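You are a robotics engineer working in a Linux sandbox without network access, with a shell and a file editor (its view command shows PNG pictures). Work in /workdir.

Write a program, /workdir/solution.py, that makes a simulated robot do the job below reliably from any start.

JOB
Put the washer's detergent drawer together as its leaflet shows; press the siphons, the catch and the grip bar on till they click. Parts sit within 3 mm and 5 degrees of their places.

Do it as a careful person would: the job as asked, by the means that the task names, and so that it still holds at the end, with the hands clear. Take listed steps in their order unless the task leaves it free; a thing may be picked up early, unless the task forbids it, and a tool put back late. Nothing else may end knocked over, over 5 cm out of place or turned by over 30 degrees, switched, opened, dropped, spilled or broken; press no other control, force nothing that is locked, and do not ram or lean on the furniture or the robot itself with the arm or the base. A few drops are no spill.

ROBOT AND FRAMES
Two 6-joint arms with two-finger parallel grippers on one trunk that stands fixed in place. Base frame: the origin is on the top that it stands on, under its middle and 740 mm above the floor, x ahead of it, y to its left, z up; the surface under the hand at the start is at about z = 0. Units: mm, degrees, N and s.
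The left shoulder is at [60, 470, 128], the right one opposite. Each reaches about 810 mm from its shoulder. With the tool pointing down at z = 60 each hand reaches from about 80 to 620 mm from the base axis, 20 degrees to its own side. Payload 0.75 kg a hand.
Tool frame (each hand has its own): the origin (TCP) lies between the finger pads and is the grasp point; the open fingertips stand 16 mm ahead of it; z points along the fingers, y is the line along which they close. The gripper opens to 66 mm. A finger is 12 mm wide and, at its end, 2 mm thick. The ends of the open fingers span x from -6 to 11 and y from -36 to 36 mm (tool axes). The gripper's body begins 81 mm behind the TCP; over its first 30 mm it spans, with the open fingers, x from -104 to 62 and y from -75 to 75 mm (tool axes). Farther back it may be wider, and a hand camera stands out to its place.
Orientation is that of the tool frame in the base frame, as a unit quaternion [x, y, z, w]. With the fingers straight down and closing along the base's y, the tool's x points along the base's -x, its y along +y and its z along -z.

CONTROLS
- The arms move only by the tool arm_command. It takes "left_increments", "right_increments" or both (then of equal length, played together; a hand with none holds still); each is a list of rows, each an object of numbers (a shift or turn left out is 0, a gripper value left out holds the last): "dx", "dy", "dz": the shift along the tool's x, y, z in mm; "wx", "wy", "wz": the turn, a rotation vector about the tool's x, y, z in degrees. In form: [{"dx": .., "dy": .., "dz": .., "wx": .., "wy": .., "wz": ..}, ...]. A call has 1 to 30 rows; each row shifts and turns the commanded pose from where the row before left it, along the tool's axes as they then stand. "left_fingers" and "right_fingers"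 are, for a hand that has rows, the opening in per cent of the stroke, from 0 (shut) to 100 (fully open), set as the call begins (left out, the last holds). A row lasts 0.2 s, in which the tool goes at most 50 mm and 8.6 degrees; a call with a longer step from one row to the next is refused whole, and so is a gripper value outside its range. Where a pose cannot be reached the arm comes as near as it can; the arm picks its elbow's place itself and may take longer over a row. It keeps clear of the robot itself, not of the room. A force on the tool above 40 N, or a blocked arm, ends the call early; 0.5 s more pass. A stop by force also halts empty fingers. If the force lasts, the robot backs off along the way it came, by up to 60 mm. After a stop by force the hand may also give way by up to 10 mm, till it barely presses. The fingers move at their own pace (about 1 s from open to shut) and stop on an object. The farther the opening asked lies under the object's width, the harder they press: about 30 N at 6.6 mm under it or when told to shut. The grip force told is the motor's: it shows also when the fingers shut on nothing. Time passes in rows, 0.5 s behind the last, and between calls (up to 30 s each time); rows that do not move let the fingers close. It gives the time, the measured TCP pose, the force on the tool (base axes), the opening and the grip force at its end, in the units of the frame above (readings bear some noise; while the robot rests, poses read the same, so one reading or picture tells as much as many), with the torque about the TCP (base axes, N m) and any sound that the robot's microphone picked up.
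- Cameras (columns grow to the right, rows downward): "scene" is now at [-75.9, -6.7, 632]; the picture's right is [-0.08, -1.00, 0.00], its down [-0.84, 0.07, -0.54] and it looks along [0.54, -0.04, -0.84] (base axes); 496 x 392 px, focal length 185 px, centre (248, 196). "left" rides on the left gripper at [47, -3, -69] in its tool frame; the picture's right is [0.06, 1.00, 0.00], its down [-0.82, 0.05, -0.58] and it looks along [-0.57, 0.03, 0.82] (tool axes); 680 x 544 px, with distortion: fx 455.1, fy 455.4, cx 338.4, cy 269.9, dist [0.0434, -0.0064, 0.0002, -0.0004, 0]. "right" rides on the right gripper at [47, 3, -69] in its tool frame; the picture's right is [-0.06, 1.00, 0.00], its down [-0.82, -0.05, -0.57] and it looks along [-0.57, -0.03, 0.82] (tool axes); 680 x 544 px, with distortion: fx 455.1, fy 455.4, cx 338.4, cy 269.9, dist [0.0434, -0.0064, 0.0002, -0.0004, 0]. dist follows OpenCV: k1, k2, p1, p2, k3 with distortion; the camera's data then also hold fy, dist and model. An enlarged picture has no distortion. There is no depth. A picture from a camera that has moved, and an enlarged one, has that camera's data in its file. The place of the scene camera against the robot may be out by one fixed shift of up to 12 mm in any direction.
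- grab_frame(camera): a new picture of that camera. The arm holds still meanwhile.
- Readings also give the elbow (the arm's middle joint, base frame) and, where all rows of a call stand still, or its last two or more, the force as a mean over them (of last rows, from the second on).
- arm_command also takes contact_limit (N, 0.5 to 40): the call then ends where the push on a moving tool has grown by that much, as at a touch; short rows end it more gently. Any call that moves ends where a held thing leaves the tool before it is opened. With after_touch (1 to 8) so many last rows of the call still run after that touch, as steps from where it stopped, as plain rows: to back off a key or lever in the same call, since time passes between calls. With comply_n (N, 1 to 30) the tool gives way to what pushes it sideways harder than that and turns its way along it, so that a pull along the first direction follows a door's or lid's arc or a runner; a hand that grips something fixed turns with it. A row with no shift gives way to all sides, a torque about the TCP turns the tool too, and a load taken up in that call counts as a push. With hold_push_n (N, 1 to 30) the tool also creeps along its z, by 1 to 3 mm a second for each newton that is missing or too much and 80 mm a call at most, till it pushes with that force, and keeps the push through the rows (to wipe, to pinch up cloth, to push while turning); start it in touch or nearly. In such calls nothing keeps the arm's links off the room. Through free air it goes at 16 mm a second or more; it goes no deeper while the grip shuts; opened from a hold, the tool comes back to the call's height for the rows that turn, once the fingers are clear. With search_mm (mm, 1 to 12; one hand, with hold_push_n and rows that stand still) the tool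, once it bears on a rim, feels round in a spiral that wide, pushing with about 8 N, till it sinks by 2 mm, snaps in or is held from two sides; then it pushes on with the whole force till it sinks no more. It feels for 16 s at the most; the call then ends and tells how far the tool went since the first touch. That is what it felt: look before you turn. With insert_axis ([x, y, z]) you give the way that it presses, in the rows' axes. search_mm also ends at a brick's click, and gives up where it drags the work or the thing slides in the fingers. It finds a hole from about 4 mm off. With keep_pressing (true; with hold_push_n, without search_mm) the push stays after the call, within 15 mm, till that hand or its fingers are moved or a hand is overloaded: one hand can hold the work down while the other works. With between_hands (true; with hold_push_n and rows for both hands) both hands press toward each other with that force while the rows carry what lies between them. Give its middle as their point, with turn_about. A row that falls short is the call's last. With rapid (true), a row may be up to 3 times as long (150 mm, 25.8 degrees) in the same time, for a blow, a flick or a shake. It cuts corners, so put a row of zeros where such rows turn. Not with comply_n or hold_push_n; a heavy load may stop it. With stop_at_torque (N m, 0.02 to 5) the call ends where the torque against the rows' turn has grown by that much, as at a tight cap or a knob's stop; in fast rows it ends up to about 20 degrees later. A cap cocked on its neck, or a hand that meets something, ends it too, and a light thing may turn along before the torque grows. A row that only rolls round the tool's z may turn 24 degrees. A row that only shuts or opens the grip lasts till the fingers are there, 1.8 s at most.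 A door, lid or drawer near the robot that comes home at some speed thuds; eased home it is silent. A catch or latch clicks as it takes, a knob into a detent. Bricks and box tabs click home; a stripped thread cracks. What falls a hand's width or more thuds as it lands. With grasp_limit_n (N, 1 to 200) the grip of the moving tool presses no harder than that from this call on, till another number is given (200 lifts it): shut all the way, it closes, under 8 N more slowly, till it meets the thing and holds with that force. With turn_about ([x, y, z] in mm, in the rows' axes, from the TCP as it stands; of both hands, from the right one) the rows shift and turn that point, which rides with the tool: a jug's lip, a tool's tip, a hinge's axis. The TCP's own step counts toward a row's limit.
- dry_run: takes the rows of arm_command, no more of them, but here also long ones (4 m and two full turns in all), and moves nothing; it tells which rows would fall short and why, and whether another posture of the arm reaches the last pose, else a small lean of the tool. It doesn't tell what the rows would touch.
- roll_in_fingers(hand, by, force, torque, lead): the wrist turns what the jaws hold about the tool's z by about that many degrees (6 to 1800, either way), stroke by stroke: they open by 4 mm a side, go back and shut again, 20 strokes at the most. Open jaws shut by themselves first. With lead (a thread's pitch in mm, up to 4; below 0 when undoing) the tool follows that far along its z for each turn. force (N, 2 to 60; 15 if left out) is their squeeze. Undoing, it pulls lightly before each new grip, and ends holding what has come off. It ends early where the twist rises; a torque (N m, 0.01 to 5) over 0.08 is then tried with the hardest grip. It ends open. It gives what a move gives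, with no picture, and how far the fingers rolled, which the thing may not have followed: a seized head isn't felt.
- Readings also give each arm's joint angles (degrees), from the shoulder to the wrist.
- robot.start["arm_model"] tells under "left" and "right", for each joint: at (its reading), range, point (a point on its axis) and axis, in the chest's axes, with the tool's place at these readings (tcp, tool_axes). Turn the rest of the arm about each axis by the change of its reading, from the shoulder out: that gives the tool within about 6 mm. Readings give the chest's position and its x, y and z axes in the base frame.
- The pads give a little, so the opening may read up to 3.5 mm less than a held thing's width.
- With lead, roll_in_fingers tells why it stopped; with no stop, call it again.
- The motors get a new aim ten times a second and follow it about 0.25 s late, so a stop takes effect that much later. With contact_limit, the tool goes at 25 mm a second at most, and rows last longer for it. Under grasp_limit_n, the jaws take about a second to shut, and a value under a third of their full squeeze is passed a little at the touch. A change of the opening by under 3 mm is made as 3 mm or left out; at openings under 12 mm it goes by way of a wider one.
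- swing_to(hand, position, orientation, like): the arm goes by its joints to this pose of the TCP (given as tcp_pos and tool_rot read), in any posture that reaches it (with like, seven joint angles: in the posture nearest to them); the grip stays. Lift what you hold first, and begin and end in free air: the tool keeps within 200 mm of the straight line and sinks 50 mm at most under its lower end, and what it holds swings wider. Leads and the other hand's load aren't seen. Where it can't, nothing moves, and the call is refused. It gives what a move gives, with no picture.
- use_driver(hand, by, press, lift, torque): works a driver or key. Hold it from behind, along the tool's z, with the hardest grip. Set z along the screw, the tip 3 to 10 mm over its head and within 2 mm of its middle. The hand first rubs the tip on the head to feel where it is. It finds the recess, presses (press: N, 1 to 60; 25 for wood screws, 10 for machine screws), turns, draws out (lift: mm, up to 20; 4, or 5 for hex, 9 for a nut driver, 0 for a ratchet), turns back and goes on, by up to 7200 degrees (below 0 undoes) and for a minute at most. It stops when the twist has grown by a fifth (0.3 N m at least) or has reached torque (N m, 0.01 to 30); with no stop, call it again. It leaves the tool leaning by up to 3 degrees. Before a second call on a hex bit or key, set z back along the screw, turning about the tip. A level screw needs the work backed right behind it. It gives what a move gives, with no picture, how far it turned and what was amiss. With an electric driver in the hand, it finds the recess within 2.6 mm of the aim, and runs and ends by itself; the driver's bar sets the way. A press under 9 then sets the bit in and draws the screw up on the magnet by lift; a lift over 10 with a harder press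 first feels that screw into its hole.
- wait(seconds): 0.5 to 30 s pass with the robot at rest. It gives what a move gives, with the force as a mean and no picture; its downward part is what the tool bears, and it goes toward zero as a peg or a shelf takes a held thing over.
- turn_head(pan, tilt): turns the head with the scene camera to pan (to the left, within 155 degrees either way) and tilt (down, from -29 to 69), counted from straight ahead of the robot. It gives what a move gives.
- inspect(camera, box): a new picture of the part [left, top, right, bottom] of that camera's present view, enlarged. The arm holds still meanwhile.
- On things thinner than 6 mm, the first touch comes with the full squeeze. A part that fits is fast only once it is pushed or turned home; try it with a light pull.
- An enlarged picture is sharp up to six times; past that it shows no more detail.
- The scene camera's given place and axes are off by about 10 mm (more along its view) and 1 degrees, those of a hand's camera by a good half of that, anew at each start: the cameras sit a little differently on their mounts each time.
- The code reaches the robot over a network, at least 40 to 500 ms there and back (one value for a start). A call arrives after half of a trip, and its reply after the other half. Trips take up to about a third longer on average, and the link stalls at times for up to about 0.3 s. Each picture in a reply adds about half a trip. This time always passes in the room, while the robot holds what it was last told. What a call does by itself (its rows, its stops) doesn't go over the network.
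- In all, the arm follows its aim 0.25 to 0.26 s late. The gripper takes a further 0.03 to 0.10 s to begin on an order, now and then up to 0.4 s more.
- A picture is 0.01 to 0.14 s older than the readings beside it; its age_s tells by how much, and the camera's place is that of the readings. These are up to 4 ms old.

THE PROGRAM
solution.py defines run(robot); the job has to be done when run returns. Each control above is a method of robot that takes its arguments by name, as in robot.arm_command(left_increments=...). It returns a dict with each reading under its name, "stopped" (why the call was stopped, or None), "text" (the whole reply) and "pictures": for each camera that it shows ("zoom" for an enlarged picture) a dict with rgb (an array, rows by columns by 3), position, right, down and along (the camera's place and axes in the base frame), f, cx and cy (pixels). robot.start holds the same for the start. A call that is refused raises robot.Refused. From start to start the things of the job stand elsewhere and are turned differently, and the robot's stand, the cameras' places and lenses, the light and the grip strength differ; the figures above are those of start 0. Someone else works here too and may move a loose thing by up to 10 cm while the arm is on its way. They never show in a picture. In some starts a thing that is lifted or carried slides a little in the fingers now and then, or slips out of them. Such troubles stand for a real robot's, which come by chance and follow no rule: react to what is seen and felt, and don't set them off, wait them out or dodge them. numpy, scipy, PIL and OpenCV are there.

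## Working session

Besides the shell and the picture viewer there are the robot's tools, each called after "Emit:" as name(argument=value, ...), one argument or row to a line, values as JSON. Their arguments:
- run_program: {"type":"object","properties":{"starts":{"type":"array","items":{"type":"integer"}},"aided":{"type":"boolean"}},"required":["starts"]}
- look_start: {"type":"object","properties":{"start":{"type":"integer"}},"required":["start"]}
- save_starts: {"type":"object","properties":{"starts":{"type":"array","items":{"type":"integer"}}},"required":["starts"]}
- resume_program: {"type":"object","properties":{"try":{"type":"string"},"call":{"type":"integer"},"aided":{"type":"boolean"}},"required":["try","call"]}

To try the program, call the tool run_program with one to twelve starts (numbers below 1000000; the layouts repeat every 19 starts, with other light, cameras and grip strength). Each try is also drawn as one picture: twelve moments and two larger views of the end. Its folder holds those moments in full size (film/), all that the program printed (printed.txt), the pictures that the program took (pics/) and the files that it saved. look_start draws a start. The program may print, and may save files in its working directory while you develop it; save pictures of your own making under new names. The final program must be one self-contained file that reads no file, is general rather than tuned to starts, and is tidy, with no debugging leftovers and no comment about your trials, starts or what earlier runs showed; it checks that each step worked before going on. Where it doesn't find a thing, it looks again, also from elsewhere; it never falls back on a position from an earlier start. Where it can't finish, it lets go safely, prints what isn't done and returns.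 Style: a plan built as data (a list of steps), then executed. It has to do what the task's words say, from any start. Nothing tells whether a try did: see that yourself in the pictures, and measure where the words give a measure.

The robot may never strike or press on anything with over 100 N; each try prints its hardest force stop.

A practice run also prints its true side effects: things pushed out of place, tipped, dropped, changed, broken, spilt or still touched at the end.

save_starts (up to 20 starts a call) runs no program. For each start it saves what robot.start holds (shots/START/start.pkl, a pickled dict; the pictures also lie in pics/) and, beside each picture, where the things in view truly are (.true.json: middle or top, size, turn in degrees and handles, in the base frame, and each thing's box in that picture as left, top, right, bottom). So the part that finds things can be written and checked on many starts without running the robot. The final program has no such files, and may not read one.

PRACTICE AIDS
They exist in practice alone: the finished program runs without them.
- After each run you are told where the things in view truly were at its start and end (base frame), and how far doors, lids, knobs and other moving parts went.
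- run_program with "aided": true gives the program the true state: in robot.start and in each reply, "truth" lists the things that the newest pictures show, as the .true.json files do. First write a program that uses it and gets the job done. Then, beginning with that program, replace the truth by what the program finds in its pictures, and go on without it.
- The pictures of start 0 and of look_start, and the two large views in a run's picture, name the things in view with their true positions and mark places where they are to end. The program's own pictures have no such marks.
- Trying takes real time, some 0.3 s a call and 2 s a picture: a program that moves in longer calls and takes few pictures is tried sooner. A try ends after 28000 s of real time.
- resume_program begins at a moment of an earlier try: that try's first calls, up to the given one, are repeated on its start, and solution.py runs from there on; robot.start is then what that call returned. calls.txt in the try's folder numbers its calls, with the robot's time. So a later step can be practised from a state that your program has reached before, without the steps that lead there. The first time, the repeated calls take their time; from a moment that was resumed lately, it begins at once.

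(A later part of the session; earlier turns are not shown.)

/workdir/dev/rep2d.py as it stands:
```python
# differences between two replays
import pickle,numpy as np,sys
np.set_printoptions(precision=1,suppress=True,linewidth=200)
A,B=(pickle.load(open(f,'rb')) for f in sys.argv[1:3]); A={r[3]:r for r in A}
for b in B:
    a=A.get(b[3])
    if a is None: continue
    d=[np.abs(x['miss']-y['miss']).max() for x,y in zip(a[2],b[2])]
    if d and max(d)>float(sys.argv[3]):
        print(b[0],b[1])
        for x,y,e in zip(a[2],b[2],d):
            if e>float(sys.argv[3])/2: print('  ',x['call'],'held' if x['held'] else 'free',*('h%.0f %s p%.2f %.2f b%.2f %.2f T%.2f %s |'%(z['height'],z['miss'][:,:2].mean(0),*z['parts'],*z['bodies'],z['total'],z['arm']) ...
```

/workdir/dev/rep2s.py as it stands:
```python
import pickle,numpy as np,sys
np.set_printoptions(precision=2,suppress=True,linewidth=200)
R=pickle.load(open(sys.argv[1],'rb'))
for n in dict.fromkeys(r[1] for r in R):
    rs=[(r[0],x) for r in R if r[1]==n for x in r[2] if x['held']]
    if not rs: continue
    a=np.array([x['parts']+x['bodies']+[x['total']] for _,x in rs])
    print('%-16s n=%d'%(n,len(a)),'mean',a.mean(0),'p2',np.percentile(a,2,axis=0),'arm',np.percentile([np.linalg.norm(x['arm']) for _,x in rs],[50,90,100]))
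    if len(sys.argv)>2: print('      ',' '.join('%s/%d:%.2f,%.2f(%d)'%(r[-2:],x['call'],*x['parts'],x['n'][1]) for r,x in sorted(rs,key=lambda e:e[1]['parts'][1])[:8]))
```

```bash
cd /workdir && python3 -c "
import pickle
R=pickle.load(open('/tmp/C1.pkl','rb'))+pickle.load(open('/tmp/C2.pkl','rb')); pickle.dump(R,open('/tmp/C.pkl','wb'))" && python3 dev/rep2s.py /tmp/C.pkl v; python3 dev/rep2s.py /tmp/A.pkl;  python3 dev/rep2d.py /tmp/A.pkl /tmp/C.pkl 1.6
```

```text
bleach cup       n=129 mean [0.82 0.76 0.8  0.79 0.83] p2 [0.68 0.65 0.6  0.65 0.77] arm [0.65 1.05 2.  ]
       67/328:0.82,0.60(313) 65/269:0.83,0.64(306) 65/260:0.84,0.65(273) 65/276:0.84,0.66(301) 65/273:0.84,0.66(295) 62/325:0.80,0.66(236) 65/266:0.83,0.67(299) 59/299:0.86,0.67(286)
bleach siphon    n=45 mean [0.76 0.81 0.73 0.77 0.83] p2 [0.64 0.76 0.46 0.63 0.77] arm [0.52 1.   1.19]
       62/428:0.75,0.74(109) 68/368:0.76,0.76(115) 68/371:0.77,0.76(114) 64/377:0.84,0.77(130) 60/403:0.74,0.77(113) 59/429:0.75,0.78(117) 68/365:0.75,0.78(121) 61/415:0.68,0.78(139)
front panel      n=105 mean [0.83 0.82 0.57 0.81 0.82] p2 [0.73 0.74 0.31 0.77 0.77] arm [0.53 0.87 1.38]
       64/502:0.82,0.72(232) 64/499:0.79,0.74(245) 64/505:0.81,0.74(228) 63/490:0.89,0.74(211) 64/492:0.82,0.75(236) 64/508:0.82,0.76(228) 64/511:0.79,0.77(193) 64/496:0.80,0.77(237)
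grip bar         n=52 mean [0.84 0.78 0.57 0.8  0.83] p2 [0.73 0.62 0.35 0.75 0.77] arm [0.74 1.06 1.39]
       63/536:0.86,0.62(114) 57/508:0.86,0.62(112) 60/549:0.77,0.67(117) 65/555:0.83,0.69(126) 64/549:0.88,0.70(123) 65/552:0.84,0.72(124) 60/552:0.79,0.72(116) 57/493:0.86,0.73(116)
liquid flap      n=90 mean [0.65 0.76 0.55 0.76 0.78] p2 [0.31 0.54 0.23 0.6  0.73] arm [0.54 1.13 1.42]
       68/127:0.76,0.45(48) 62/134:0.31,0.52(79) 66/117:0.81,0.55(59) 59/150:0.73,0.58(44) 68/124:0.84,0.59(71) 62/137:0.47,0.62(48) 57/124:0.57,0.62(54) 59/147:0.80,0.64(74)
long divider     n=105 mean [0.63 0.79 0.68 0.81 0.78] p2 [0.5  0.68 0.34 0.71 0.67] arm [0.54 0.81 1.91]
       67/102:0.65,0.67(297) 68/78:0.59,0.67(263) 61/88:0.60,0.67(186) 60/74:0.81,0.68(312) 58/77:0.70,0.69(238) 64/81:0.73,0.70(267) 67/86:0.62,0.70(304) 57/76:0.71,0.71(270)
release catch    n=49 mean [0.77 0.59 0.86 0.81 0.84] p2 [0.43 0.19 0.78 0.66 0.78] arm [0.52 0.92 1.1 ]
       64/458:0.43,0.19(41) 64/455:0.84,0.19(56) 59/512:0.83,0.30(50) 59/515:0.70,0.35(51) 62/484:0.83,0.36(51) 60/451:0.68,0.38(69) 66/446:0.88,0.38(24) 66/442:0.88,0.39(24)
short divider    n=86 mean [0.68 0.82 0.64 0.71 0.78] p2 [0.51 0.68 0.46 0.55 0.73] arm [0.64 2.02 2.5 ]
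       66/165:0.69,0.63(74) 63/166:0.74,0.67(64) 61/216:0.68,0.68(82) 68/172:0.74,0.71(72) 65/165:0.66,0.72(64) 67/205:0.73,0.72(68) 60/181:0.56,0.72(64) 64/166:0.61,0.73(71)
softener cup     n=127 mean [0.8  0.8  0.8  0.75 0.81] p2 [0.51 0.64 0.03 0.65 0.74] arm [0.72 1.26 2.19]
       66/229:0.82,0.63(332) 66/226:0.83,0.63(318) 66/213:0.82,0.64(319) 66/210:0.81,0.64(317) 66/201:0.81,0.64(329) 66/204:0.81,0.64(318) 66/222:0.83,0.64(311) 66/216:0.82,0.65(320)
softener siphon  n=45 mean [0.77 0.84 0.84 0.82 0.84] p2 [0.58 0.77 0.74 0.74 0.8 ] arm [0.42 1.14 1.57]
       60/351:0.88,0.76(136) 64/336:0.77,0.77(127) 64/339:0.79,0.78(127) 67/384:0.58,0.78(133) 64/332:0.78,0.79(130) 67/390:0.69,0.80(123) 60/361:0.82,0.81(116) 60/358:0.80,0.81(126)
bleach cup       n=129 mean [0.8  0.74 0.8  0.78 0.79] p2 [0.42 0.44 0.6  0.62 0.71] arm [ 0.74  1.25 10.51]
bleach siphon    n=45 mean [0.76 0.81 0.72 0.77 0.75] p2 [0.66 0.76 0.4  0.62 0.66] arm [0.61 1.08 1.23]
front panel      n=105 mean [0.83 0.82 0.58 0.81 0.78] p2 [0.72 0.75 0.27 0.77 0.71] arm [0.55 0.96 1.36]
grip bar         n=52 mean [0.81 0.77 0.58 0.78 0.79] p2 [0.51 0.62 0.36 0.72 0.73] arm [0.67 1.28 1.48]
liquid flap      n=90 mean [0.64 0.77 0.54 0.76 0.74] p2 [0.31 0.57 0.27 0.6  0.49] arm [0.55 1.22 2.09]
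long divider     n=105 mean [0.63 0.79 0.68 0.81 0.78] p2 [0.49 0.67 0.31 0.71 0.66] arm [0.54 0.93 1.58]
release catch    n=49 mean [0.77 0.58 0.86 0.81 0.77] p2 [0.51 0.3  0.78 0.64 0.68] arm [0.6  0.88 1.09]
short divider    n=86 mean [0.68 0.82 0.65 0.71 0.71] p2 [0.51 0.67 0.49 0.55 0.56] arm [0.68 2.03 2.62]
softener cup     n=127 mean [0.78 0.8  0.8  0.75 0.78] p2 [0.39 0.64 0.03 0.65 0.65] arm [0.8  1.65 3.61]
softener siphon  n=45 mean [0.77 0.84 0.83 0.82 0.79] p2 [0.58 0.77 0.64 0.73 0.72] arm [0.48 1.34 1.67]
036_start57 bleach cup
   256 held h54 [-0.7 -0.7] p0.83 0.43 b0.79 0.77 T0.71 [ 0.1 -1.4 -0.8] | h54 [-0.6 -2.5] p0.84 0.75 b0.79 0.78 T0.83 [-0.   0.3 -0.5] |
   259 held h45 [2.  4.4] p0.84 0.44 b0.76 0.81 T0.73 [-0.3 -1.8 -0.4] | h45 [1.6 1.8] p0.83 0.78 b0.70 0.82 T0.84 [ 0.   0.6 -0.4] |
   262 held h19 [-0.2  7.8] p0.83 0.30 b0.78 0.83 T0.71 [-0.5 -7.3 -0.9] | h20 [-0.2 -0. ] p0.83 0.82 b0.80 0.83 T0.85 [-0.5  0.  -0.9] |
   265 held h12 [ 1.1 10.7] p0.81 0.33 b0.80 0.88 T0.74 [-0.5 -7.6 -0.7] | h12 [0.9 2.2] p0.82 0.83 b0.80 0.89 T0.87 [-0.4  0.3 -0.8] |
   268 held h8 [0.1 5.4] p0.47 0.58 b0.68 0.82 T0.68 [-0.5 -7.  -0.5] | h10 [-1.1 -1.6] p0.77 0.82 b0.80 0.89 T0.86 [-0.5  0.3 -0.7] |
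   271 held h1 [4.8 8.9] p0.31 0.63 b0.71 0.87 T0.73 [ 0.1 -8.1 -0.8] | h6 [-0.7  0.2] p0.78 0.81 b0.81 0.87 T0.85 [ 0.   0.1 -0.7] |
   274 held h-4 [ 6.7 11.3] p0.34 0.44 b0.72 0.85 T0.71 [ 0.3 -9.9 -1.4] | h2 [-0.1 -0.1] p0.79 0.79 b0.80 0.87 T0.85 [ 0.   0.1 -0.5] |
   277 held h-7 [ 5.9 10.6] p0.34 0.59 b0.69 0.85 T0.73 [  0.3 -10.4  -1.5] | h-0 [-1.  -0.4] p0.77 0.73 b0.82 0.87 T0.84 [-0.   0.  -0.5] |
036_start58 liquid flap
   128 held h-2 [-1.   0.6] p0.75 0.56 b0.28 0.64 T0.42 [ 0.5 -1.5  0. ] | h0 [-1.6  0.6] p0.77 0.69 b0.23 0.66 T0.78 [ 0.5 -1.   0.3] |
036_start61 long divider
   88 held h5 [4.2 1.1] p0.57 0.70 b0.35 0.82 T0.66 [-0.8  0.8  1.2] | h0 [ 2.8 -1.1] p0.60 0.67 b0.40 0.82 T0.68 [0.1 0.2 0.4] |
   91 held h2 [4.  0.2] p0.57 0.80 b0.31 0.82 T0.69 [-0.5  0.5  1. ] | h2 [ 3.5 -0.3] p0.59 0.73 b0.37 0.83 T0.69 [0.  0.1 0.5] |
   94 held h-1 [ 2.9 -1.3] p0.59 0.76 b0.36 0.78 T0.67 [0.1 0.5 0.8] | h0 [ 3.3 -0.6] p0.55 0.78 b0.38 0.80 T0.69 [0.2 0.1 0.6] |
   97 held h-0 [ 3.1 -0.5] p0.63 0.73 b0.37 0.79 T0.68 [0.1 0.4 0.9] | h0 [ 3.3 -0. ] p0.68 0.75 b0.38 0.80 T0.69 [0.1 0.  0.6] |
036_start62 liquid flap
   128 held h45 [-1.  -0.2] p0.35 0.72 b0.76 0.79 T0.65 [-0.2 -0.1  0.1] | h44 [-0.6 -1. ] p0.31 0.76 b0.76 0.80 T0.79 [-0.2 -0.1  0.1] |
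   134 held h7 [-1.  -0.1] p0.31 0.67 b0.48 0.74 T0.57 [0.7 0.1 1.4] | h7 [0.3 0.1] p0.31 0.52 b0.71 0.77 T0.75 [-0.3  0.1  1.1] |
   137 held h-0 [-1.2  0.9] p0.45 0.62 b0.51 0.76 T0.57 [-0.2  0.3  1.2] | h0 [-3.6  1.3] p0.47 0.62 b0.69 0.78 T0.80 [0.  0.  0.5] |
036_start62 long divider
   80 held h4 [-0.8  0.2] p0.52 0.78 b0.35 0.87 T0.79 [-0.6 -0.7  0.1] | h2 [-0.8  0.4] p0.52 0.74 b0.37 0.86 T0.77 [-0.9 -1.2 -0.9] |
036_start64 release catch
   455 held h10 [0.7 0.8] p0.44 0.34 b0.88 0.91 T0.69 [-0.2  0.2  0.6] | h10 [-1.   0.5] p0.84 0.19 b0.89 0.90 T0.86 [-0.3 -0.3  1. ] |
   458 held h5 [-1.6  0.3] p0.80 0.11 b0.86 0.93 T0.71 [-0.2  0.1  0.6] | h6 [0.  0.1] p0.43 0.19 b0.86 0.92 T0.83 [-0.3 -0.3  1. ] |
036_start66 liquid flap
   111 held h43 [-0.  -0.1] p0.41 0.88 b0.49 0.86 T0.74 [-0.2 -0.1  0.4] | h44 [0.7 1.5] p0.83 0.73 b0.49 0.85 T0.78 [-0.1  0.2  0.4] |
   117 held h3 [-0.7  0.6] p0.39 0.72 b0.18 0.84 T0.68 [-0.5 -0.6 -0.5] | h3 [-0.7  2.6] p0.81 0.55 b0.19 0.84 T0.77 [-0.6 -0.6 -0.1] |
036_start68 liquid flap
   127 held h-1 [-0.5  0.7] p0.75 0.54 b0.30 0.65 T0.75 [ 0.2 -0.5 -0.4] | h0 [-1.   0.7] p0.76 0.45 b0.30 0.66 T0.77 [ 0.2 -0.6 -0.2] |
```

Emit:
run_program(
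  starts=[81,82,83,84,85,86,87,88,89,90,91,92],
)

```text
start 81: the program ran to its end; ended at 1296 s after 588 calls; force stops 0; side effects: none; picture: runs/038_start81/film.png
truly, at the start (base frame, mm): long divider middle [251.0, 0.0, 33.0], turned -90.0 degrees; short divider middle [259.0, 310.0, 40.0], turned -90.0 degrees; liquid flap middle [319.0, 310.0, 40.0], turned -90.0 degrees; softener cup middle [477.0, -269.0, 39.0], turned 30.0 degrees; bleach cup middle [353.0, -413.0, 36.0], turned -2.0 degrees; front panel middle [456.0, 416.0, 46.0], turned -137.0 degrees; softener siphon middle [535.0, -365.0, 22.0], turned 101.0 degrees; bleach siphon middle [352.0, -310.0, 22.0], turned -109.0 degrees; release catch middle [303.0, -282.0, 18.0], turned 32.0 degrees; grip bar middle [532.0, 289.0, 17.0], turned 155.0 degrees; drawer body middle [389.0, 4.0, 37.0], turned -90.0 degrees; detergent drawer board middle [379.0, 10.0, 12.0], turned -90.0 degrees; detergent drawer leaflet middle [649.0, 10.0, 133.0], turned -90.0 degrees
truly, at the end (base frame, mm): long divider middle [392.0, -4.0, 39.0], turned -90.0 degrees; short divider middle [361.0, -49.0, 46.0], turned -1.0 degrees; liquid flap middle [361.0, 42.0, 46.0], turned -1.0 degrees; softener cup middle [426.0, 65.0, 45.0], turned 90.0 degrees; bleach cup middle [424.0, -16.0, 45.0], turned 89.0 degrees; front panel middle [392.0, 138.0, 48.0], turned -90.0 degrees; softener siphon middle [426.0, 65.0, 50.0], turned 146.0 degrees; bleach siphon middle [424.0, -16.0, 50.0], turned -39.0 degrees; release catch middle [425.0, -89.0, 60.0], turned 90.0 degrees; grip bar middle [392.0, 141.0, 85.0], turned -91.0 degrees

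start 82: the program ran to its end; ended at 1285 s after 561 calls; force stops 0; side effects: none; picture: runs/038_start82/film.png
truly, at the start (base frame, mm): long divider middle [251.0, 0.0, 33.0], turned -90.0 degrees; short divider middle [259.0, 310.0, 40.0], turned -90.0 degrees; liquid flap middle [319.0, 310.0, 40.0], turned -90.0 degrees; softener cup middle [517.0, -398.0, 39.0], turned -12.0 degrees; bleach cup middle [347.0, -252.0, 39.0], turned 175.0 degrees; front panel middle [490.0, 330.0, 46.0], turned 80.0 degrees; softener siphon middle [437.0, -375.0, 22.0], turned 171.0 degrees; bleach siphon middle [538.0, -239.0, 22.0], turned 162.0 degrees; release catch middle [187.0, -115.0, 9.0], turned 35.0 degrees; grip bar middle [403.0, 395.0, 17.0], turned 66.0 degrees; drawer body middle [389.0, 4.0, 37.0], turned -90.0 degrees; detergent drawer board middle [379.0, 10.0, 12.0], turned -90.0 degrees; detergent drawer leaflet middle [649.0, 10.0, 133.0], turned -90.0 degrees
truly, at the end (base frame, mm): long divider middle [392.0, -4.0, 39.0], turned -90.0 degrees; short divider middle [360.0, -50.0, 46.0], turned 0.0 degrees; liquid flap middle [360.0, 40.0, 46.0], turned -180.0 degrees; softener cup middle [423.0, 63.0, 45.0], turned 90.0 degrees; bleach cup middle [425.0, -16.0, 45.0], turned -90.0 degrees; front panel middle [389.0, 137.0, 48.0], turned -90.0 degrees; softener siphon middle [423.0, 63.0, 50.0], turned -107.0 degrees; bleach siphon middle [425.0, -16.0, 50.0], turned -172.0 degrees; release catch middle [426.0, -89.0, 60.0], turned 91.0 degrees; grip bar middle [389.0, 141.0, 85.0], turned 90.0 degrees

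start 83: the program ran to its end; ended at 1282 s after 591 calls; force stops 0; side effects: none; picture: runs/038_start83/film.png
truly, at the start (base frame, mm): long divider middle [201.0, 0.0, 33.0], turned -90.0 degrees; short divider middle [209.0, 310.0, 40.0], turned -90.0 degrees; liquid flap middle [269.0, 310.0, 40.0], turned -90.0 degrees; softener cup middle [424.0, -230.0, 39.0], turned -90.0 degrees; bleach cup middle [342.0, -271.0, 39.0], turned -163.0 degrees; front panel middle [306.0, 406.0, 46.0], turned 107.0 degrees; softener siphon middle [324.0, -416.0, 16.0], turned -66.0 degrees; bleach siphon middle [457.0, -381.0, 22.0], turned -30.0 degrees; release catch middle [166.0, -5.0, 18.0], turned 119.0 degrees; drawer body middle [339.0, 3.0, 37.0], turned -90.0 degrees; detergent drawer board middle [329.0, 10.0, 12.0], turned -90.0 degrees; detergent drawer leaflet middle [602.0, 37.0, 133.0], turned -90.0 degrees
truly, at the end (base frame, mm): long divider middle [341.0, -2.0, 39.0], turned -90.0 degrees; softener cup middle [374.0, 65.0, 45.0], turned -90.0 degrees; bleach cup middle [372.0, -14.0, 45.0], turned 90.0 degrees; front panel middle [340.0, 139.0, 48.0], turned -90.0 degrees; softener siphon middle [374.0, 65.0, 50.0], turned -101.0 degrees; grip bar middle [340.0, 142.0, 85.0], turned -90.0 degrees; new impeller middle [189.0, -770.0, 13.0], turned -90.0 degrees

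start 84: the program ran to its end; ended at 1308 s after 584 calls; force stops 0; side effects: none; picture: runs/038_start84/film.png
truly, at the start (base frame, mm): long divider middle [201.0, 0.0, 33.0], turned -90.0 degrees; short divider middle [209.0, 310.0, 40.0], turned -90.0 degrees; liquid flap middle [269.0, 310.0, 40.0], turned -90.0 degrees; softener cup middle [424.0, -230.0, 39.0], turned -90.0 degrees; bleach cup middle [298.0, -271.0, 39.0], turned 79.0 degrees; front panel middle [486.0, 294.0, 46.0], turned 86.0 degrees; softener siphon middle [376.0, -360.0, 22.0], turned -146.0 degrees; bleach siphon middle [312.0, -412.0, 16.0], turned -108.0 degrees; grip bar middle [343.0, 315.0, 17.0], turned 36.0 degrees; drawer body middle [339.0, 4.0, 37.0], turned -90.0 degrees; detergent drawer board middle [329.0, 10.0, 12.0], turned -90.0 degrees; detergent drawer leaflet middle [599.0, 10.0, 133.0], turned -90.0 degrees
truly, at the end (base frame, mm): long divider middle [343.0, -2.0, 39.0], turned -90.0 degrees; softener cup middle [375.0, 66.0, 45.0], turned -90.0 degrees; bleach cup middle [376.0, -13.0, 45.0], turned 90.0 degrees; front panel middle [339.0, 148.0, 48.0], turned 91.0 degrees; softener siphon middle [375.0, 66.0, 50.0], turned -56.0 degrees; grip bar middle [339.0, 145.0, 85.0], turned 91.0 degrees; new impeller middle [189.0, -770.0, 13.0], turned -90.0 degrees

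start 85: the program ran to its end; ended at 1195 s after 533 calls; force stops 0; side effects: none; picture: runs/038_start85/film.png
truly, at the start (base frame, mm): long divider middle [251.0, 0.0, 33.0], turned -90.0 degrees; short divider middle [259.0, 310.0, 40.0], turned -90.0 degrees; liquid flap middle [319.0, 310.0, 40.0], turned -90.0 degrees; softener cup middle [531.0, -259.0, 39.0], turned 162.0 degrees; bleach cup middle [370.0, -218.0, 39.0], turned 89.0 degrees; front panel middle [386.0, 352.0, 46.0], turned 163.0 degrees; softener siphon middle [385.0, -279.0, 22.0], turned -101.0 degrees; bleach siphon middle [446.0, -373.0, 22.0], turned 175.0 degrees; release catch middle [215.0, -187.0, 17.0], turned 51.0 degrees; grip bar middle [484.0, 390.0, 17.0], turned 35.0 degrees; drawer body middle [389.0, 3.0, 37.0], turned -90.0 degrees; detergent drawer board middle [379.0, 10.0, 12.0], turned -90.0 degrees; detergent drawer leaflet middle [649.0, 10.0, 133.0], turned -90.0 degrees
truly, at the end (base frame, mm): long divider middle [390.0, -1.0, 39.0], turned -91.0 degrees; short divider middle [358.0, -45.0, 46.0], turned 179.0 degrees; liquid flap middle [360.0, 45.0, 46.0], turned 179.0 degrees; softener cup middle [425.0, 66.0, 45.0], turned 89.0 degrees; bleach cup middle [423.0, -13.0, 45.0], turned 89.0 degrees; front panel middle [390.0, 141.0, 48.0], turned -91.0 degrees; softener siphon middle [425.0, 66.0, 50.0], turned -152.0 degrees; bleach siphon middle [423.0, -13.0, 50.0], turned -147.0 degrees; release catch middle [422.0, -86.0, 60.0], turned 89.0 degrees; grip bar middle [390.0, 144.0, 85.0], turned 89.0 degrees
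Setback: the fingers didn't close on the grip bar as they should.

start 86: the program ran to its end; ended at 1422 s after 597 calls; force stops 0; side effects: none; picture: runs/038_start86/film.png
truly, at the start (base frame, mm): long divider middle [251.0, 0.0, 33.0], turned -90.0 degrees; liquid flap middle [319.0, 310.0, 40.0], turned -90.0 degrees; softener cup middle [559.0, -280.0, 37.0], turned 33.0 degrees; bleach cup middle [364.0, -397.0, 39.0], turned -54.0 degrees; front panel middle [461.0, 403.0, 46.0], turned -161.0 degrees; softener siphon middle [382.0, -258.0, 22.0], turned -32.0 degrees; bleach siphon middle [448.0, -415.0, 15.0], turned -103.0 degrees; release catch middle [193.0, 64.0, 9.0], turned -137.0 degrees; grip bar middle [371.0, 339.0, 17.0], turned -156.0 degrees; drawer body middle [389.0, 3.0, 37.0], turned -90.0 degrees; detergent drawer board middle [379.0, 10.0, 12.0], turned -90.0 degrees; detergent drawer leaflet middle [649.0, 10.0, 133.0], turned -90.0 degrees
truly, at the end (base frame, mm): long divider middle [392.0, -2.0, 39.0], turned -90.0 degrees; short divider middle [359.0, -47.0, 46.0], turned 0.0 degrees; liquid flap middle [360.0, 43.0, 46.0], turned 179.0 degrees; softener cup middle [425.0, 65.0, 45.0], turned 90.0 degrees; bleach cup middle [424.0, -15.0, 45.0], turned 90.0 degrees; front panel middle [390.0, 138.0, 48.0], turned -90.0 degrees; softener siphon middle [425.0, 65.0, 50.0], turned -146.0 degrees; bleach siphon middle [424.0, -15.0, 50.0], turned -76.0 degrees; release catch middle [425.0, -87.0, 60.0], turned 90.0 degrees; grip bar middle [390.0, 142.0, 85.0], turned -90.0 degrees; new impeller middle [239.0, -770.0, 13.0], turned -90.0 degrees

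start 87: the program ran to its end; ended at 1193 s after 522 calls; force stops 0; side effects: none; picture: runs/038_start87/film.png
truly, at the start (base frame, mm): long divider middle [251.0, 0.0, 33.0], turned -90.0 degrees; short divider middle [259.0, 310.0, 40.0], turned -90.0 degrees; liquid flap middle [319.0, 310.0, 40.0], turned -90.0 degrees; softener cup middle [471.0, -243.0, 39.0], turned 20.0 degrees; bleach cup middle [384.0, -230.0, 39.0], turned -90.0 degrees; front panel middle [449.0, 239.0, 46.0], turned -90.0 degrees; softener siphon middle [533.0, -314.0, 22.0], turned -179.0 degrees; release catch middle [310.0, -326.0, 18.0], turned -2.0 degrees; grip bar middle [506.0, 383.0, 17.0], turned 135.0 degrees; drawer body middle [389.0, 3.0, 37.0], turned -90.0 degrees; detergent drawer board middle [379.0, 10.0, 12.0], turned -90.0 degrees; detergent drawer leaflet middle [649.0, 10.0, 133.0], turned -90.0 degrees
truly, at the end (base frame, mm): long divider middle [392.0, 0.0, 39.0], turned -90.0 degrees; short divider middle [361.0, -46.0, 46.0], turned 0.0 degrees; liquid flap middle [360.0, 45.0, 46.0], turned 0.0 degrees; softener cup middle [423.0, 67.0, 45.0], turned -90.0 degrees; bleach cup middle [425.0, -12.0, 45.0], turned -90.0 degrees; front panel middle [389.0, 141.0, 48.0], turned -90.0 degrees; softener siphon middle [423.0, 67.0, 50.0], turned -85.0 degrees; bleach siphon middle [425.0, -12.0, 50.0], turned -170.0 degrees; release catch middle [425.0, -85.0, 60.0], turned 90.0 degrees; grip bar middle [389.0, 144.0, 85.0], turned -90.0 degrees; new impeller middle [239.0, -770.0, 13.0], turned -90.0 degrees

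start 88: the program ran to its end; ended at 1286 s after 561 calls; force stops 0; side effects: none; picture: runs/038_start88/film.png
truly, at the start (base frame, mm): long divider middle [251.0, 0.0, 33.0], turned -90.0 degrees; short divider middle [259.0, 310.0, 40.0], turned -90.0 degrees; liquid flap middle [319.0, 310.0, 40.0], turned -90.0 degrees; softener cup middle [371.0, -414.0, 36.0], turned 180.0 degrees; bleach cup middle [384.0, -230.0, 39.0], turned -90.0 degrees; front panel middle [476.0, 262.0, 46.0], turned -91.0 degrees; softener siphon middle [350.0, -327.0, 22.0], turned -13.0 degrees; bleach siphon middle [540.0, -230.0, 21.0], turned 30.0 degrees; release catch middle [194.0, -128.0, 12.0], turned 26.0 degrees; grip bar middle [538.0, 331.0, 17.0], turned 124.0 degrees; drawer body middle [389.0, 3.0, 37.0], turned -90.0 degrees; detergent drawer board middle [379.0, 10.0, 12.0], turned -90.0 degrees; detergent drawer leaflet middle [649.0, 10.0, 133.0], turned -90.0 degrees
truly, at the end (base frame, mm): long divider middle [391.0, -4.0, 39.0], turned -90.0 degrees; short divider middle [360.0, -49.0, 46.0], turned 0.0 degrees; liquid flap middle [360.0, 41.0, 46.0], turned 0.0 degrees; softener cup middle [424.0, 64.0, 45.0], turned -90.0 degrees; bleach cup middle [424.0, -16.0, 45.0], turned 90.0 degrees; front panel middle [390.0, 137.0, 48.0], turned -90.0 degrees; softener siphon middle [424.0, 64.0, 50.0], turned -139.0 degrees; bleach siphon middle [424.0, -16.0, 50.0], turned -107.0 degrees; release catch middle [423.0, -89.0, 60.0], turned 90.0 degrees; grip bar middle [390.0, 141.0, 85.0], turned 89.0 degrees

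start 89: the program ran to its end; ended at 1358 s after 556 calls; force stops 1, the hardest at 51 N; side effects: none; picture: runs/038_start89/film.png
truly, at the start (base frame, mm): long divider middle [251.0, 0.0, 33.0], turned -90.0 degrees; short divider middle [259.0, 310.0, 40.0], turned -90.0 degrees; liquid flap middle [319.0, 310.0, 40.0], turned -90.0 degrees; softener cup middle [508.0, -299.0, 39.0], turned 131.0 degrees; bleach cup middle [341.0, -385.0, 39.0], turned 90.0 degrees; front panel middle [440.0, 336.0, 46.0], turned -165.0 degrees; softener siphon middle [564.0, -384.0, 14.0], turned -77.0 degrees; bleach siphon middle [415.0, -367.0, 22.0], turned -101.0 degrees; release catch middle [158.0, 85.0, 9.0], turned -34.0 degrees; grip bar middle [355.0, 312.0, 17.0], turned -16.0 degrees; drawer body middle [389.0, 4.0, 37.0], turned -90.0 degrees; detergent drawer board middle [379.0, 10.0, 12.0], turned -90.0 degrees; detergent drawer leaflet middle [649.0, 10.0, 133.0], turned -90.0 degrees
truly, at the end (base frame, mm): long divider middle [392.0, -2.0, 39.0], turned -90.0 degrees; liquid flap middle [361.0, 43.0, 46.0], turned 0.0 degrees; softener cup middle [425.0, 66.0, 45.0], turned 90.0 degrees; bleach cup middle [426.0, -14.0, 45.0], turned -90.0 degrees; front panel middle [389.0, 139.0, 48.0], turned -90.0 degrees; softener siphon middle [425.0, 66.0, 50.0], turned -136.0 degrees; bleach siphon middle [426.0, -14.0, 50.0], turned -58.0 degrees; release catch middle [425.0, -87.0, 60.0], turned 91.0 degrees; grip bar middle [389.0, 143.0, 85.0], turned -90.0 degrees; new impeller middle [239.0, -770.0, 13.0], turned -90.0 degrees
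Setback: the fingers didn't close on the grip bar as they should.

start 90: the program ran to its end; ended at 1232 s after 563 calls; force stops 0; side effects: none; picture: runs/038_start90/film.png
truly, at the start (base frame, mm): long divider middle [251.0, 0.0, 33.0], turned -90.0 degrees; short divider middle [259.0, 310.0, 40.0], turned -90.0 degrees; liquid flap middle [319.0, 310.0, 40.0], turned -90.0 degrees; softener cup middle [565.0, -291.0, 37.0], turned 40.0 degrees; bleach cup middle [391.0, -249.0, 39.0], turned 76.0 degrees; front panel middle [435.0, 267.0, 46.0], turned -32.0 degrees; softener siphon middle [515.0, -437.0, 13.0], turned -118.0 degrees; bleach siphon middle [361.0, -416.0, 14.0], turned -63.0 degrees; release catch middle [317.0, -218.0, 18.0], turned -108.0 degrees; grip bar middle [427.0, 408.0, 17.0], turned -46.0 degrees; drawer body middle [389.0, 3.0, 37.0], turned -90.0 degrees; detergent drawer board middle [379.0, 10.0, 12.0], turned -90.0 degrees; detergent drawer leaflet middle [649.0, 10.0, 133.0], turned -90.0 degrees
truly, at the end (base frame, mm): long divider middle [391.0, -1.0, 39.0], turned -90.0 degrees; liquid flap middle [360.0, 44.0, 46.0], turned 0.0 degrees; softener cup middle [424.0, 67.0, 45.0], turned 90.0 degrees; bleach cup middle [425.0, -13.0, 45.0], turned 90.0 degrees; front panel middle [389.0, 141.0, 48.0], turned -90.0 degrees; softener siphon middle [424.0, 67.0, 50.0], turned 88.0 degrees; grip bar middle [389.0, 144.0, 85.0], turned -90.0 degrees; new impeller middle [239.0, -770.0, 13.0], turned -90.0 degrees

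start 91: the program ran to its end; ended at 1495 s after 605 calls; force stops 0; side effects: none; picture: runs/038_start91/film.png
truly, at the start (base frame, mm): long divider middle [251.0, 0.0, 33.0], turned -90.0 degrees; short divider middle [259.0, 310.0, 40.0], turned -90.0 degrees; liquid flap middle [319.0, 310.0, 40.0], turned -90.0 degrees; softener cup middle [474.0, -230.0, 39.0], turned -90.0 degrees; bleach cup middle [351.0, -241.0, 39.0], turned 75.0 degrees; front panel middle [388.0, 466.0, 13.0], turned -103.0 degrees; softener siphon middle [427.0, -344.0, 22.0], turned -140.0 degrees; bleach siphon middle [510.0, -405.0, 16.0], turned -64.0 degrees; grip bar middle [508.0, 302.0, 17.0], turned 72.0 degrees; drawer body middle [389.0, 4.0, 37.0], turned -90.0 degrees; detergent drawer board middle [379.0, 10.0, 12.0], turned -90.0 degrees; detergent drawer leaflet middle [649.0, 10.0, 133.0], turned -90.0 degrees
truly, at the end (base frame, mm): long divider middle [390.0, -1.0, 39.0], turned -90.0 degrees; softener cup middle [424.0, 66.0, 45.0], turned -90.0 degrees; bleach cup middle [423.0, -13.0, 45.0], turned -90.0 degrees; front panel middle [388.0, 140.0, 48.0], turned -90.0 degrees; softener siphon middle [424.0, 66.0, 50.0], turned -87.0 degrees; release catch middle [424.0, -86.0, 60.0], turned 90.0 degrees; grip bar middle [388.0, 144.0, 85.0], turned 89.0 degrees; new impeller middle [239.0, -770.0, 13.0], turned -90.0 degrees

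start 92: the program ran to its end; ended at 1234 s after 555 calls; force stops 0; side effects: none; picture: runs/038_start92/film.png
truly, at the start (base frame, mm): long divider middle [251.0, -50.0, 33.0], turned -90.0 degrees; short divider middle [259.0, 260.0, 40.0], turned -90.0 degrees; liquid flap middle [319.0, 260.0, 40.0], turned -90.0 degrees; softener cup middle [485.0, -294.0, 39.0], turned -65.0 degrees; bleach cup middle [384.0, -280.0, 39.0], turned -90.0 degrees; front panel middle [420.0, 238.0, 46.0], turned -93.0 degrees; softener siphon middle [452.0, -431.0, 22.0], turned 88.0 degrees; bleach siphon middle [501.0, -434.0, 22.0], turned -53.0 degrees; release catch middle [301.0, -387.0, 18.0], turned 99.0 degrees; grip bar middle [402.0, 339.0, 17.0], turned 162.0 degrees; drawer body middle [389.0, -47.0, 37.0], turned -90.0 degrees; detergent drawer board middle [379.0, -40.0, 12.0], turned -90.0 degrees; detergent drawer leaflet middle [649.0, -40.0, 133.0], turned -90.0 degrees
truly, at the end (base frame, mm): long divider middle [389.0, -50.0, 39.0], turned -91.0 degrees; short divider middle [357.0, -95.0, 46.0], turned 179.0 degrees; liquid flap middle [359.0, -5.0, 46.0], turned -1.0 degrees; softener cup middle [423.0, 17.0, 45.0], turned -91.0 degrees; bleach cup middle [421.0, -63.0, 45.0], turned 89.0 degrees; front panel middle [389.0, 91.0, 48.0], turned -91.0 degrees; softener siphon middle [423.0, 17.0, 50.0], turned -57.0 degrees; bleach siphon middle [421.0, -63.0, 50.0], turned -78.0 degrees; release catch middle [420.0, -135.0, 60.0], turned 89.0 degrees; grip bar middle [389.0, 95.0, 85.0], turned 89.0 degrees
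Setback: the left camera doesn't find the drawer body.
```

```bash
cd /workdir && python3 dev/sm.py 038 2>&1 | tail -60; ls runs/038_start84 | head -20; ls runs/038_start84/film
```

```text
  bleach cup       @249 L.80 L.82 P(r,30/30) p.74 G-0.8 62 52 47 47 47 46 46 RETRY 60 53 45 41 20 10 10 5 3 0 C.74[0.9 0.2]
  softener siphon  @329 L.80 L.81 P(r,41/40) p.83 G-1.5 43 31 22 +9 +16 <snap> +22 C.85[0.1 0.6]
  bleach siphon    @373 L.75 L.80 P(r,42/30) p.82 G-1.5 44 35 31 28 23 +9 <snap> +16 +22 C.76[0.2 0.9]
  release catch    @422 L.83 L.81 P(r,36/40) p.82 G-1.2 23 15 w 10 w 6 +9 <snap> +16 +22 C.73[0.8 0.8]
  front panel      @468 L.75 L.88 P(l,10/10) p.84 G-0.8 66 57 52 49 45 2 0 C.86[0.3 0.1]
  grip bar         @516 L.75 L.80 P(l,11/10) p.88 G-0.8 25 12 7 3 +9 <snap> +16 +22 C.84[0.1 0.9]
== 038_start89 [554 1348s] CH
  survey           s s s s s s s s
  long divider     @43 L.77 L.82 P(r,30/30) p.84 G-1.1 60 52 46 43 40 1 0 C.85[0.6 0.5]
  liquid flap      @88 L.76 L.71 P(l,10/10) p.73 G-0.8 63 52 47 46 43 36 6 0 C.88[1.0 0.1]
  short divider    @137 L.83 L.86 P(l,40/40) p.74 G-1.1 62 48 42 39 21 -0 C.77[0.2 0.7]
  softener cup     @183 L.76 L.80 P(r,30/30) p.86 G-1.1 50 42 12 7 1 C.83[0.3 0.2]
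  bleach cup       @229 L.85 L.86 P(r,30/30) p.80 G-0.9 62 53 48 44 18 12 9 0 C.76[1.2 0.1]
  softener siphon  @277 L.81 L.79 P(r,38/40) p.76 G-1.5 42 33 27 +9 +16 <snap> +22 C.71[0.2 0.4]
  bleach siphon    @320 L.82 L.79 P(r,40/40) p.83 G-1.5 45 35 33 32 29 24 +9 <snap> +16 +22 C.85[0.1 0.2]
  release catch    @374 L.74 L.79 P(l*,11/10) p.84 G-1.1 L.63 L.72 P(r,50/40) p.66 G-1.2 24 16 10 7 +9 +16 <snap> +22 C.84[0.5 0.8]
  front panel      @448 L.84 L.82 P(l,10/10) p.76 G-0.8 67 55 54 51 48 47 1 C.91[0.4 0.1]
  grip bar         @494 L.88 L.76 P(l,7/10) p.76 
     !@510 STOPPED stopped in row 1 (left hand): the force on the tool passed its limit at 51 N (the readings are from after the stop); the c
       G21.5 
     !@516 SETBACK why=the fingers didn't close on the grip bar as they should
       L.81 L.76 P(l,9/10) p.72 G-0.9 24 12 5 +9 +16 <snap> +22 C.85[0.2 0.7]
== 038_start90 [561 1223s] CH
  survey           s s s s s s s s
  long divider     @43 L.70 L.81 P(r,30/30) p.80 G-1.2 63 51 45 42 38 3 -0 C.81[0.6 0.6]
  liquid flap      @86 L.77 L.77 P(l,10/10) p.90 G-0.9 67 50 43 40 2 -0 C.87[0.3 0.1]
  short divider    @129 L.81 L.84 P(l,40/40) p.87 G-0.9 61 53 48 45 36 8 0 C.84[1.0 0.3]
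  softener cup     @178 L.89 L.90 P(r,45/50) p.86 G-0.9 64 49 49 48 46 44 22 12 7 0 C.83[1.0 0.2]
  bleach cup       @234 L.86 L.89 P(r,30/30) p.83 G-0.9 63 48 48 49 49 50 RETRY 60 53 48 44 19 12 8 2 -0 C.71[1.2 0.1]
  softener siphon  @305 L.79 L.77 P(r,42/40) p.88 G-1.7 45 36 31 30 30 27 +9 +16 +22 <snap> +27 C.85[0.1 0.4]
  bleach siphon    @362 L.73 L.74 P(r,58/40) p.74 G-1.7 46 33 28 27 +9 +16 <snap> +22 C.71[0.1 0.2]
  release catch    @412 L.84 L.84 P(r,51/40) p.71 G-1.2 27 16 11 w 6 +9 <snap> +16 +22 C.77[0.7 0.6]
  front panel      @458 L.73 L.57 L.81 P(l,10/10) p.80 G-1.1 67 57 53 51 50 49 47 2 0 C.85[0.6 0.2]
  grip bar         @514 L.90 L.84 P(l,11/10) p.86 G-0.6 24 12 9 6 2 +9 <snap> +16 +22 C.86[0.3 0.8]
== 038_start91 [603 1484s] CH
  survey           s s s s s s s s
  long divider     @43 L.73 L.84 P(r,30/30) p.89 G-1.1 63 52 48 44 38 3 0 C.84[0.5 0.5]
  liquid flap      @88 L.78 L.69 P(l,10/10) p.78 G-1.0 63 51 47 42 39 2 0 C.88[0.7 0.4]
  short divider    @134 L.83 L.81 P(l,40/40) p.89 G-1.0 63 52 47 41 4 0 C.89[1.2 0.1]
  softener cup     @177 L.84 L.89 P(r,40/40) p.83 G-1.0 60 55 48 48 46 43 24 14 9 2 -0 C.81[0.7 0.2]
  bleach cup       @239 L.86 L.86 P(r,30/30) p.74 G-1.0 65 51 w 44 18 11 8 1 -0 C.79[0.8 0.2]
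  softener siphon  @292 L.83 L.80 P(r,41/40) p.85 G-1.5 47 35 28 22 +9 <snap> +16 +22 C.85[0.1 0.5]
  bleach siphon    @340 L.76 L.81 P(r*,30/0) p.87 G-1.5 L.85 L.83 P(r,40/40) p.85 G-1.5 46 34 28 24 +9 <snap> +16 +22 C.83[0.1 0.1]
  release catch    @413 L.84 L.79 P(r,40/50) p.84 G-1.2 28 16 11 9 +9 <snap> +16 +22 C.82[0.7 0.5]
  front panel      @459 L.82 L.81 P(l*,39/62) f.00 p.87 G-1.2 L.80 L.78 P(l,10/10) p.87 G-0.9 69 56 52 51 52 54 55 RETRY 64 56 51 48 45 2 1 C.86[0.7 0.1]
  grip bar         @560 L.90 L.88 P(l,10/10) p.88 G-0.9 26 11 6 3 +9 <snap> +16 +22 C.86[0.2 0.9]
== 038_start92 [553 1223s] CH
  survey           
     !@15 SETBACK why=the left camera doesn't find the drawer body
       s s s s s s s s
  long divider     @57 L.71 L.84 P(r,10/10) p.84 G-1.3 62 51 48 45 41 3 -0 C.74[1.1 0.3]
  liquid flap      @101 L.76 L.69 P(l,30/30) p.85 G-0.9 64 50 44 39 4 -0 C.73[1.4 0.4]
  short divider    @145 L.82 L.77 P(l,60/60) p.73 G-0.9 61 53 42 37 5 0 C.83[0.8 0.4]
  softener cup     @190 L.87 L.87 P(r,20/20) p.82 G-0.9 62 50 45 25 20 17 13 9 6 1 0 C.78[0.5 0.1]
  bleach cup       @249 L.83 L.85 P(r,10/10) p.83 G-0.9 54 49 43 20 w 13 10 5 3 w 0 C.78[1.1 0.3]
  softener siphon  @300 L.79 L.81 P(r,41/40) p.84 G-1.4 46~43 33 31 28 26 +9 +16 <snap> +22 C.85[0.2 0.3]
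  bleach siphon    @347 L.75 L.75 P(r,48/30) p.77 G-1.6 46 34 29 25 +9 <snap> +16 +22 C.83[0.0 0.3]
  release catch    @394 L.86 L.84 P(r,41/50) p.82 G-1.2 25 16 w 11 w 7 +9 <snap> +16 +22 C.73[0.6 1.0]
  front panel      @440 L.80 L.80 P(l,10/10) p.79 G-0.9 66 52 52 52 53 55 RETRY 66 58 54 50 47 2 0 C.85[0.7 0.1]
  grip bar         @506 L.84 L.81 P(l,11/10) p.82 G-1.0 24 11 6 3 +9 <snap> +16 +22 C.85[0.1 1.0]
calls.txt
ck_bleach_cup.pkl
ck_bleach_siphon.pkl
ck_front_panel.pkl
ck_grip_bar.pkl
ck_held_bleach_cup_280.pkl
ck_held_bleach_siphon_410.pkl
ck_held_front_panel_505.pkl
ck_held_grip_bar_556.pkl
ck_held_liquid_flap_104.pkl
ck_held_long_divider_62.pkl
ck_held_release_catch_458.pkl
ck_held_short_divider_181.pkl
ck_held_softener_cup_229.pkl
ck_held_softener_siphon_337.pkl
ck_liquid_flap.pkl
ck_long_divider.pkl
ck_release_catch.pkl
ck_short_divider.pkl
ck_softener_cup.pkl
00_0s.png
01_41s.png
02_92s.png
03_129s.png
04_188s.png
05_309s.png
06_432s.png
07_669s.png
08_789s.png
09_926s.png
10_1152s.png
11_1308s.png
```

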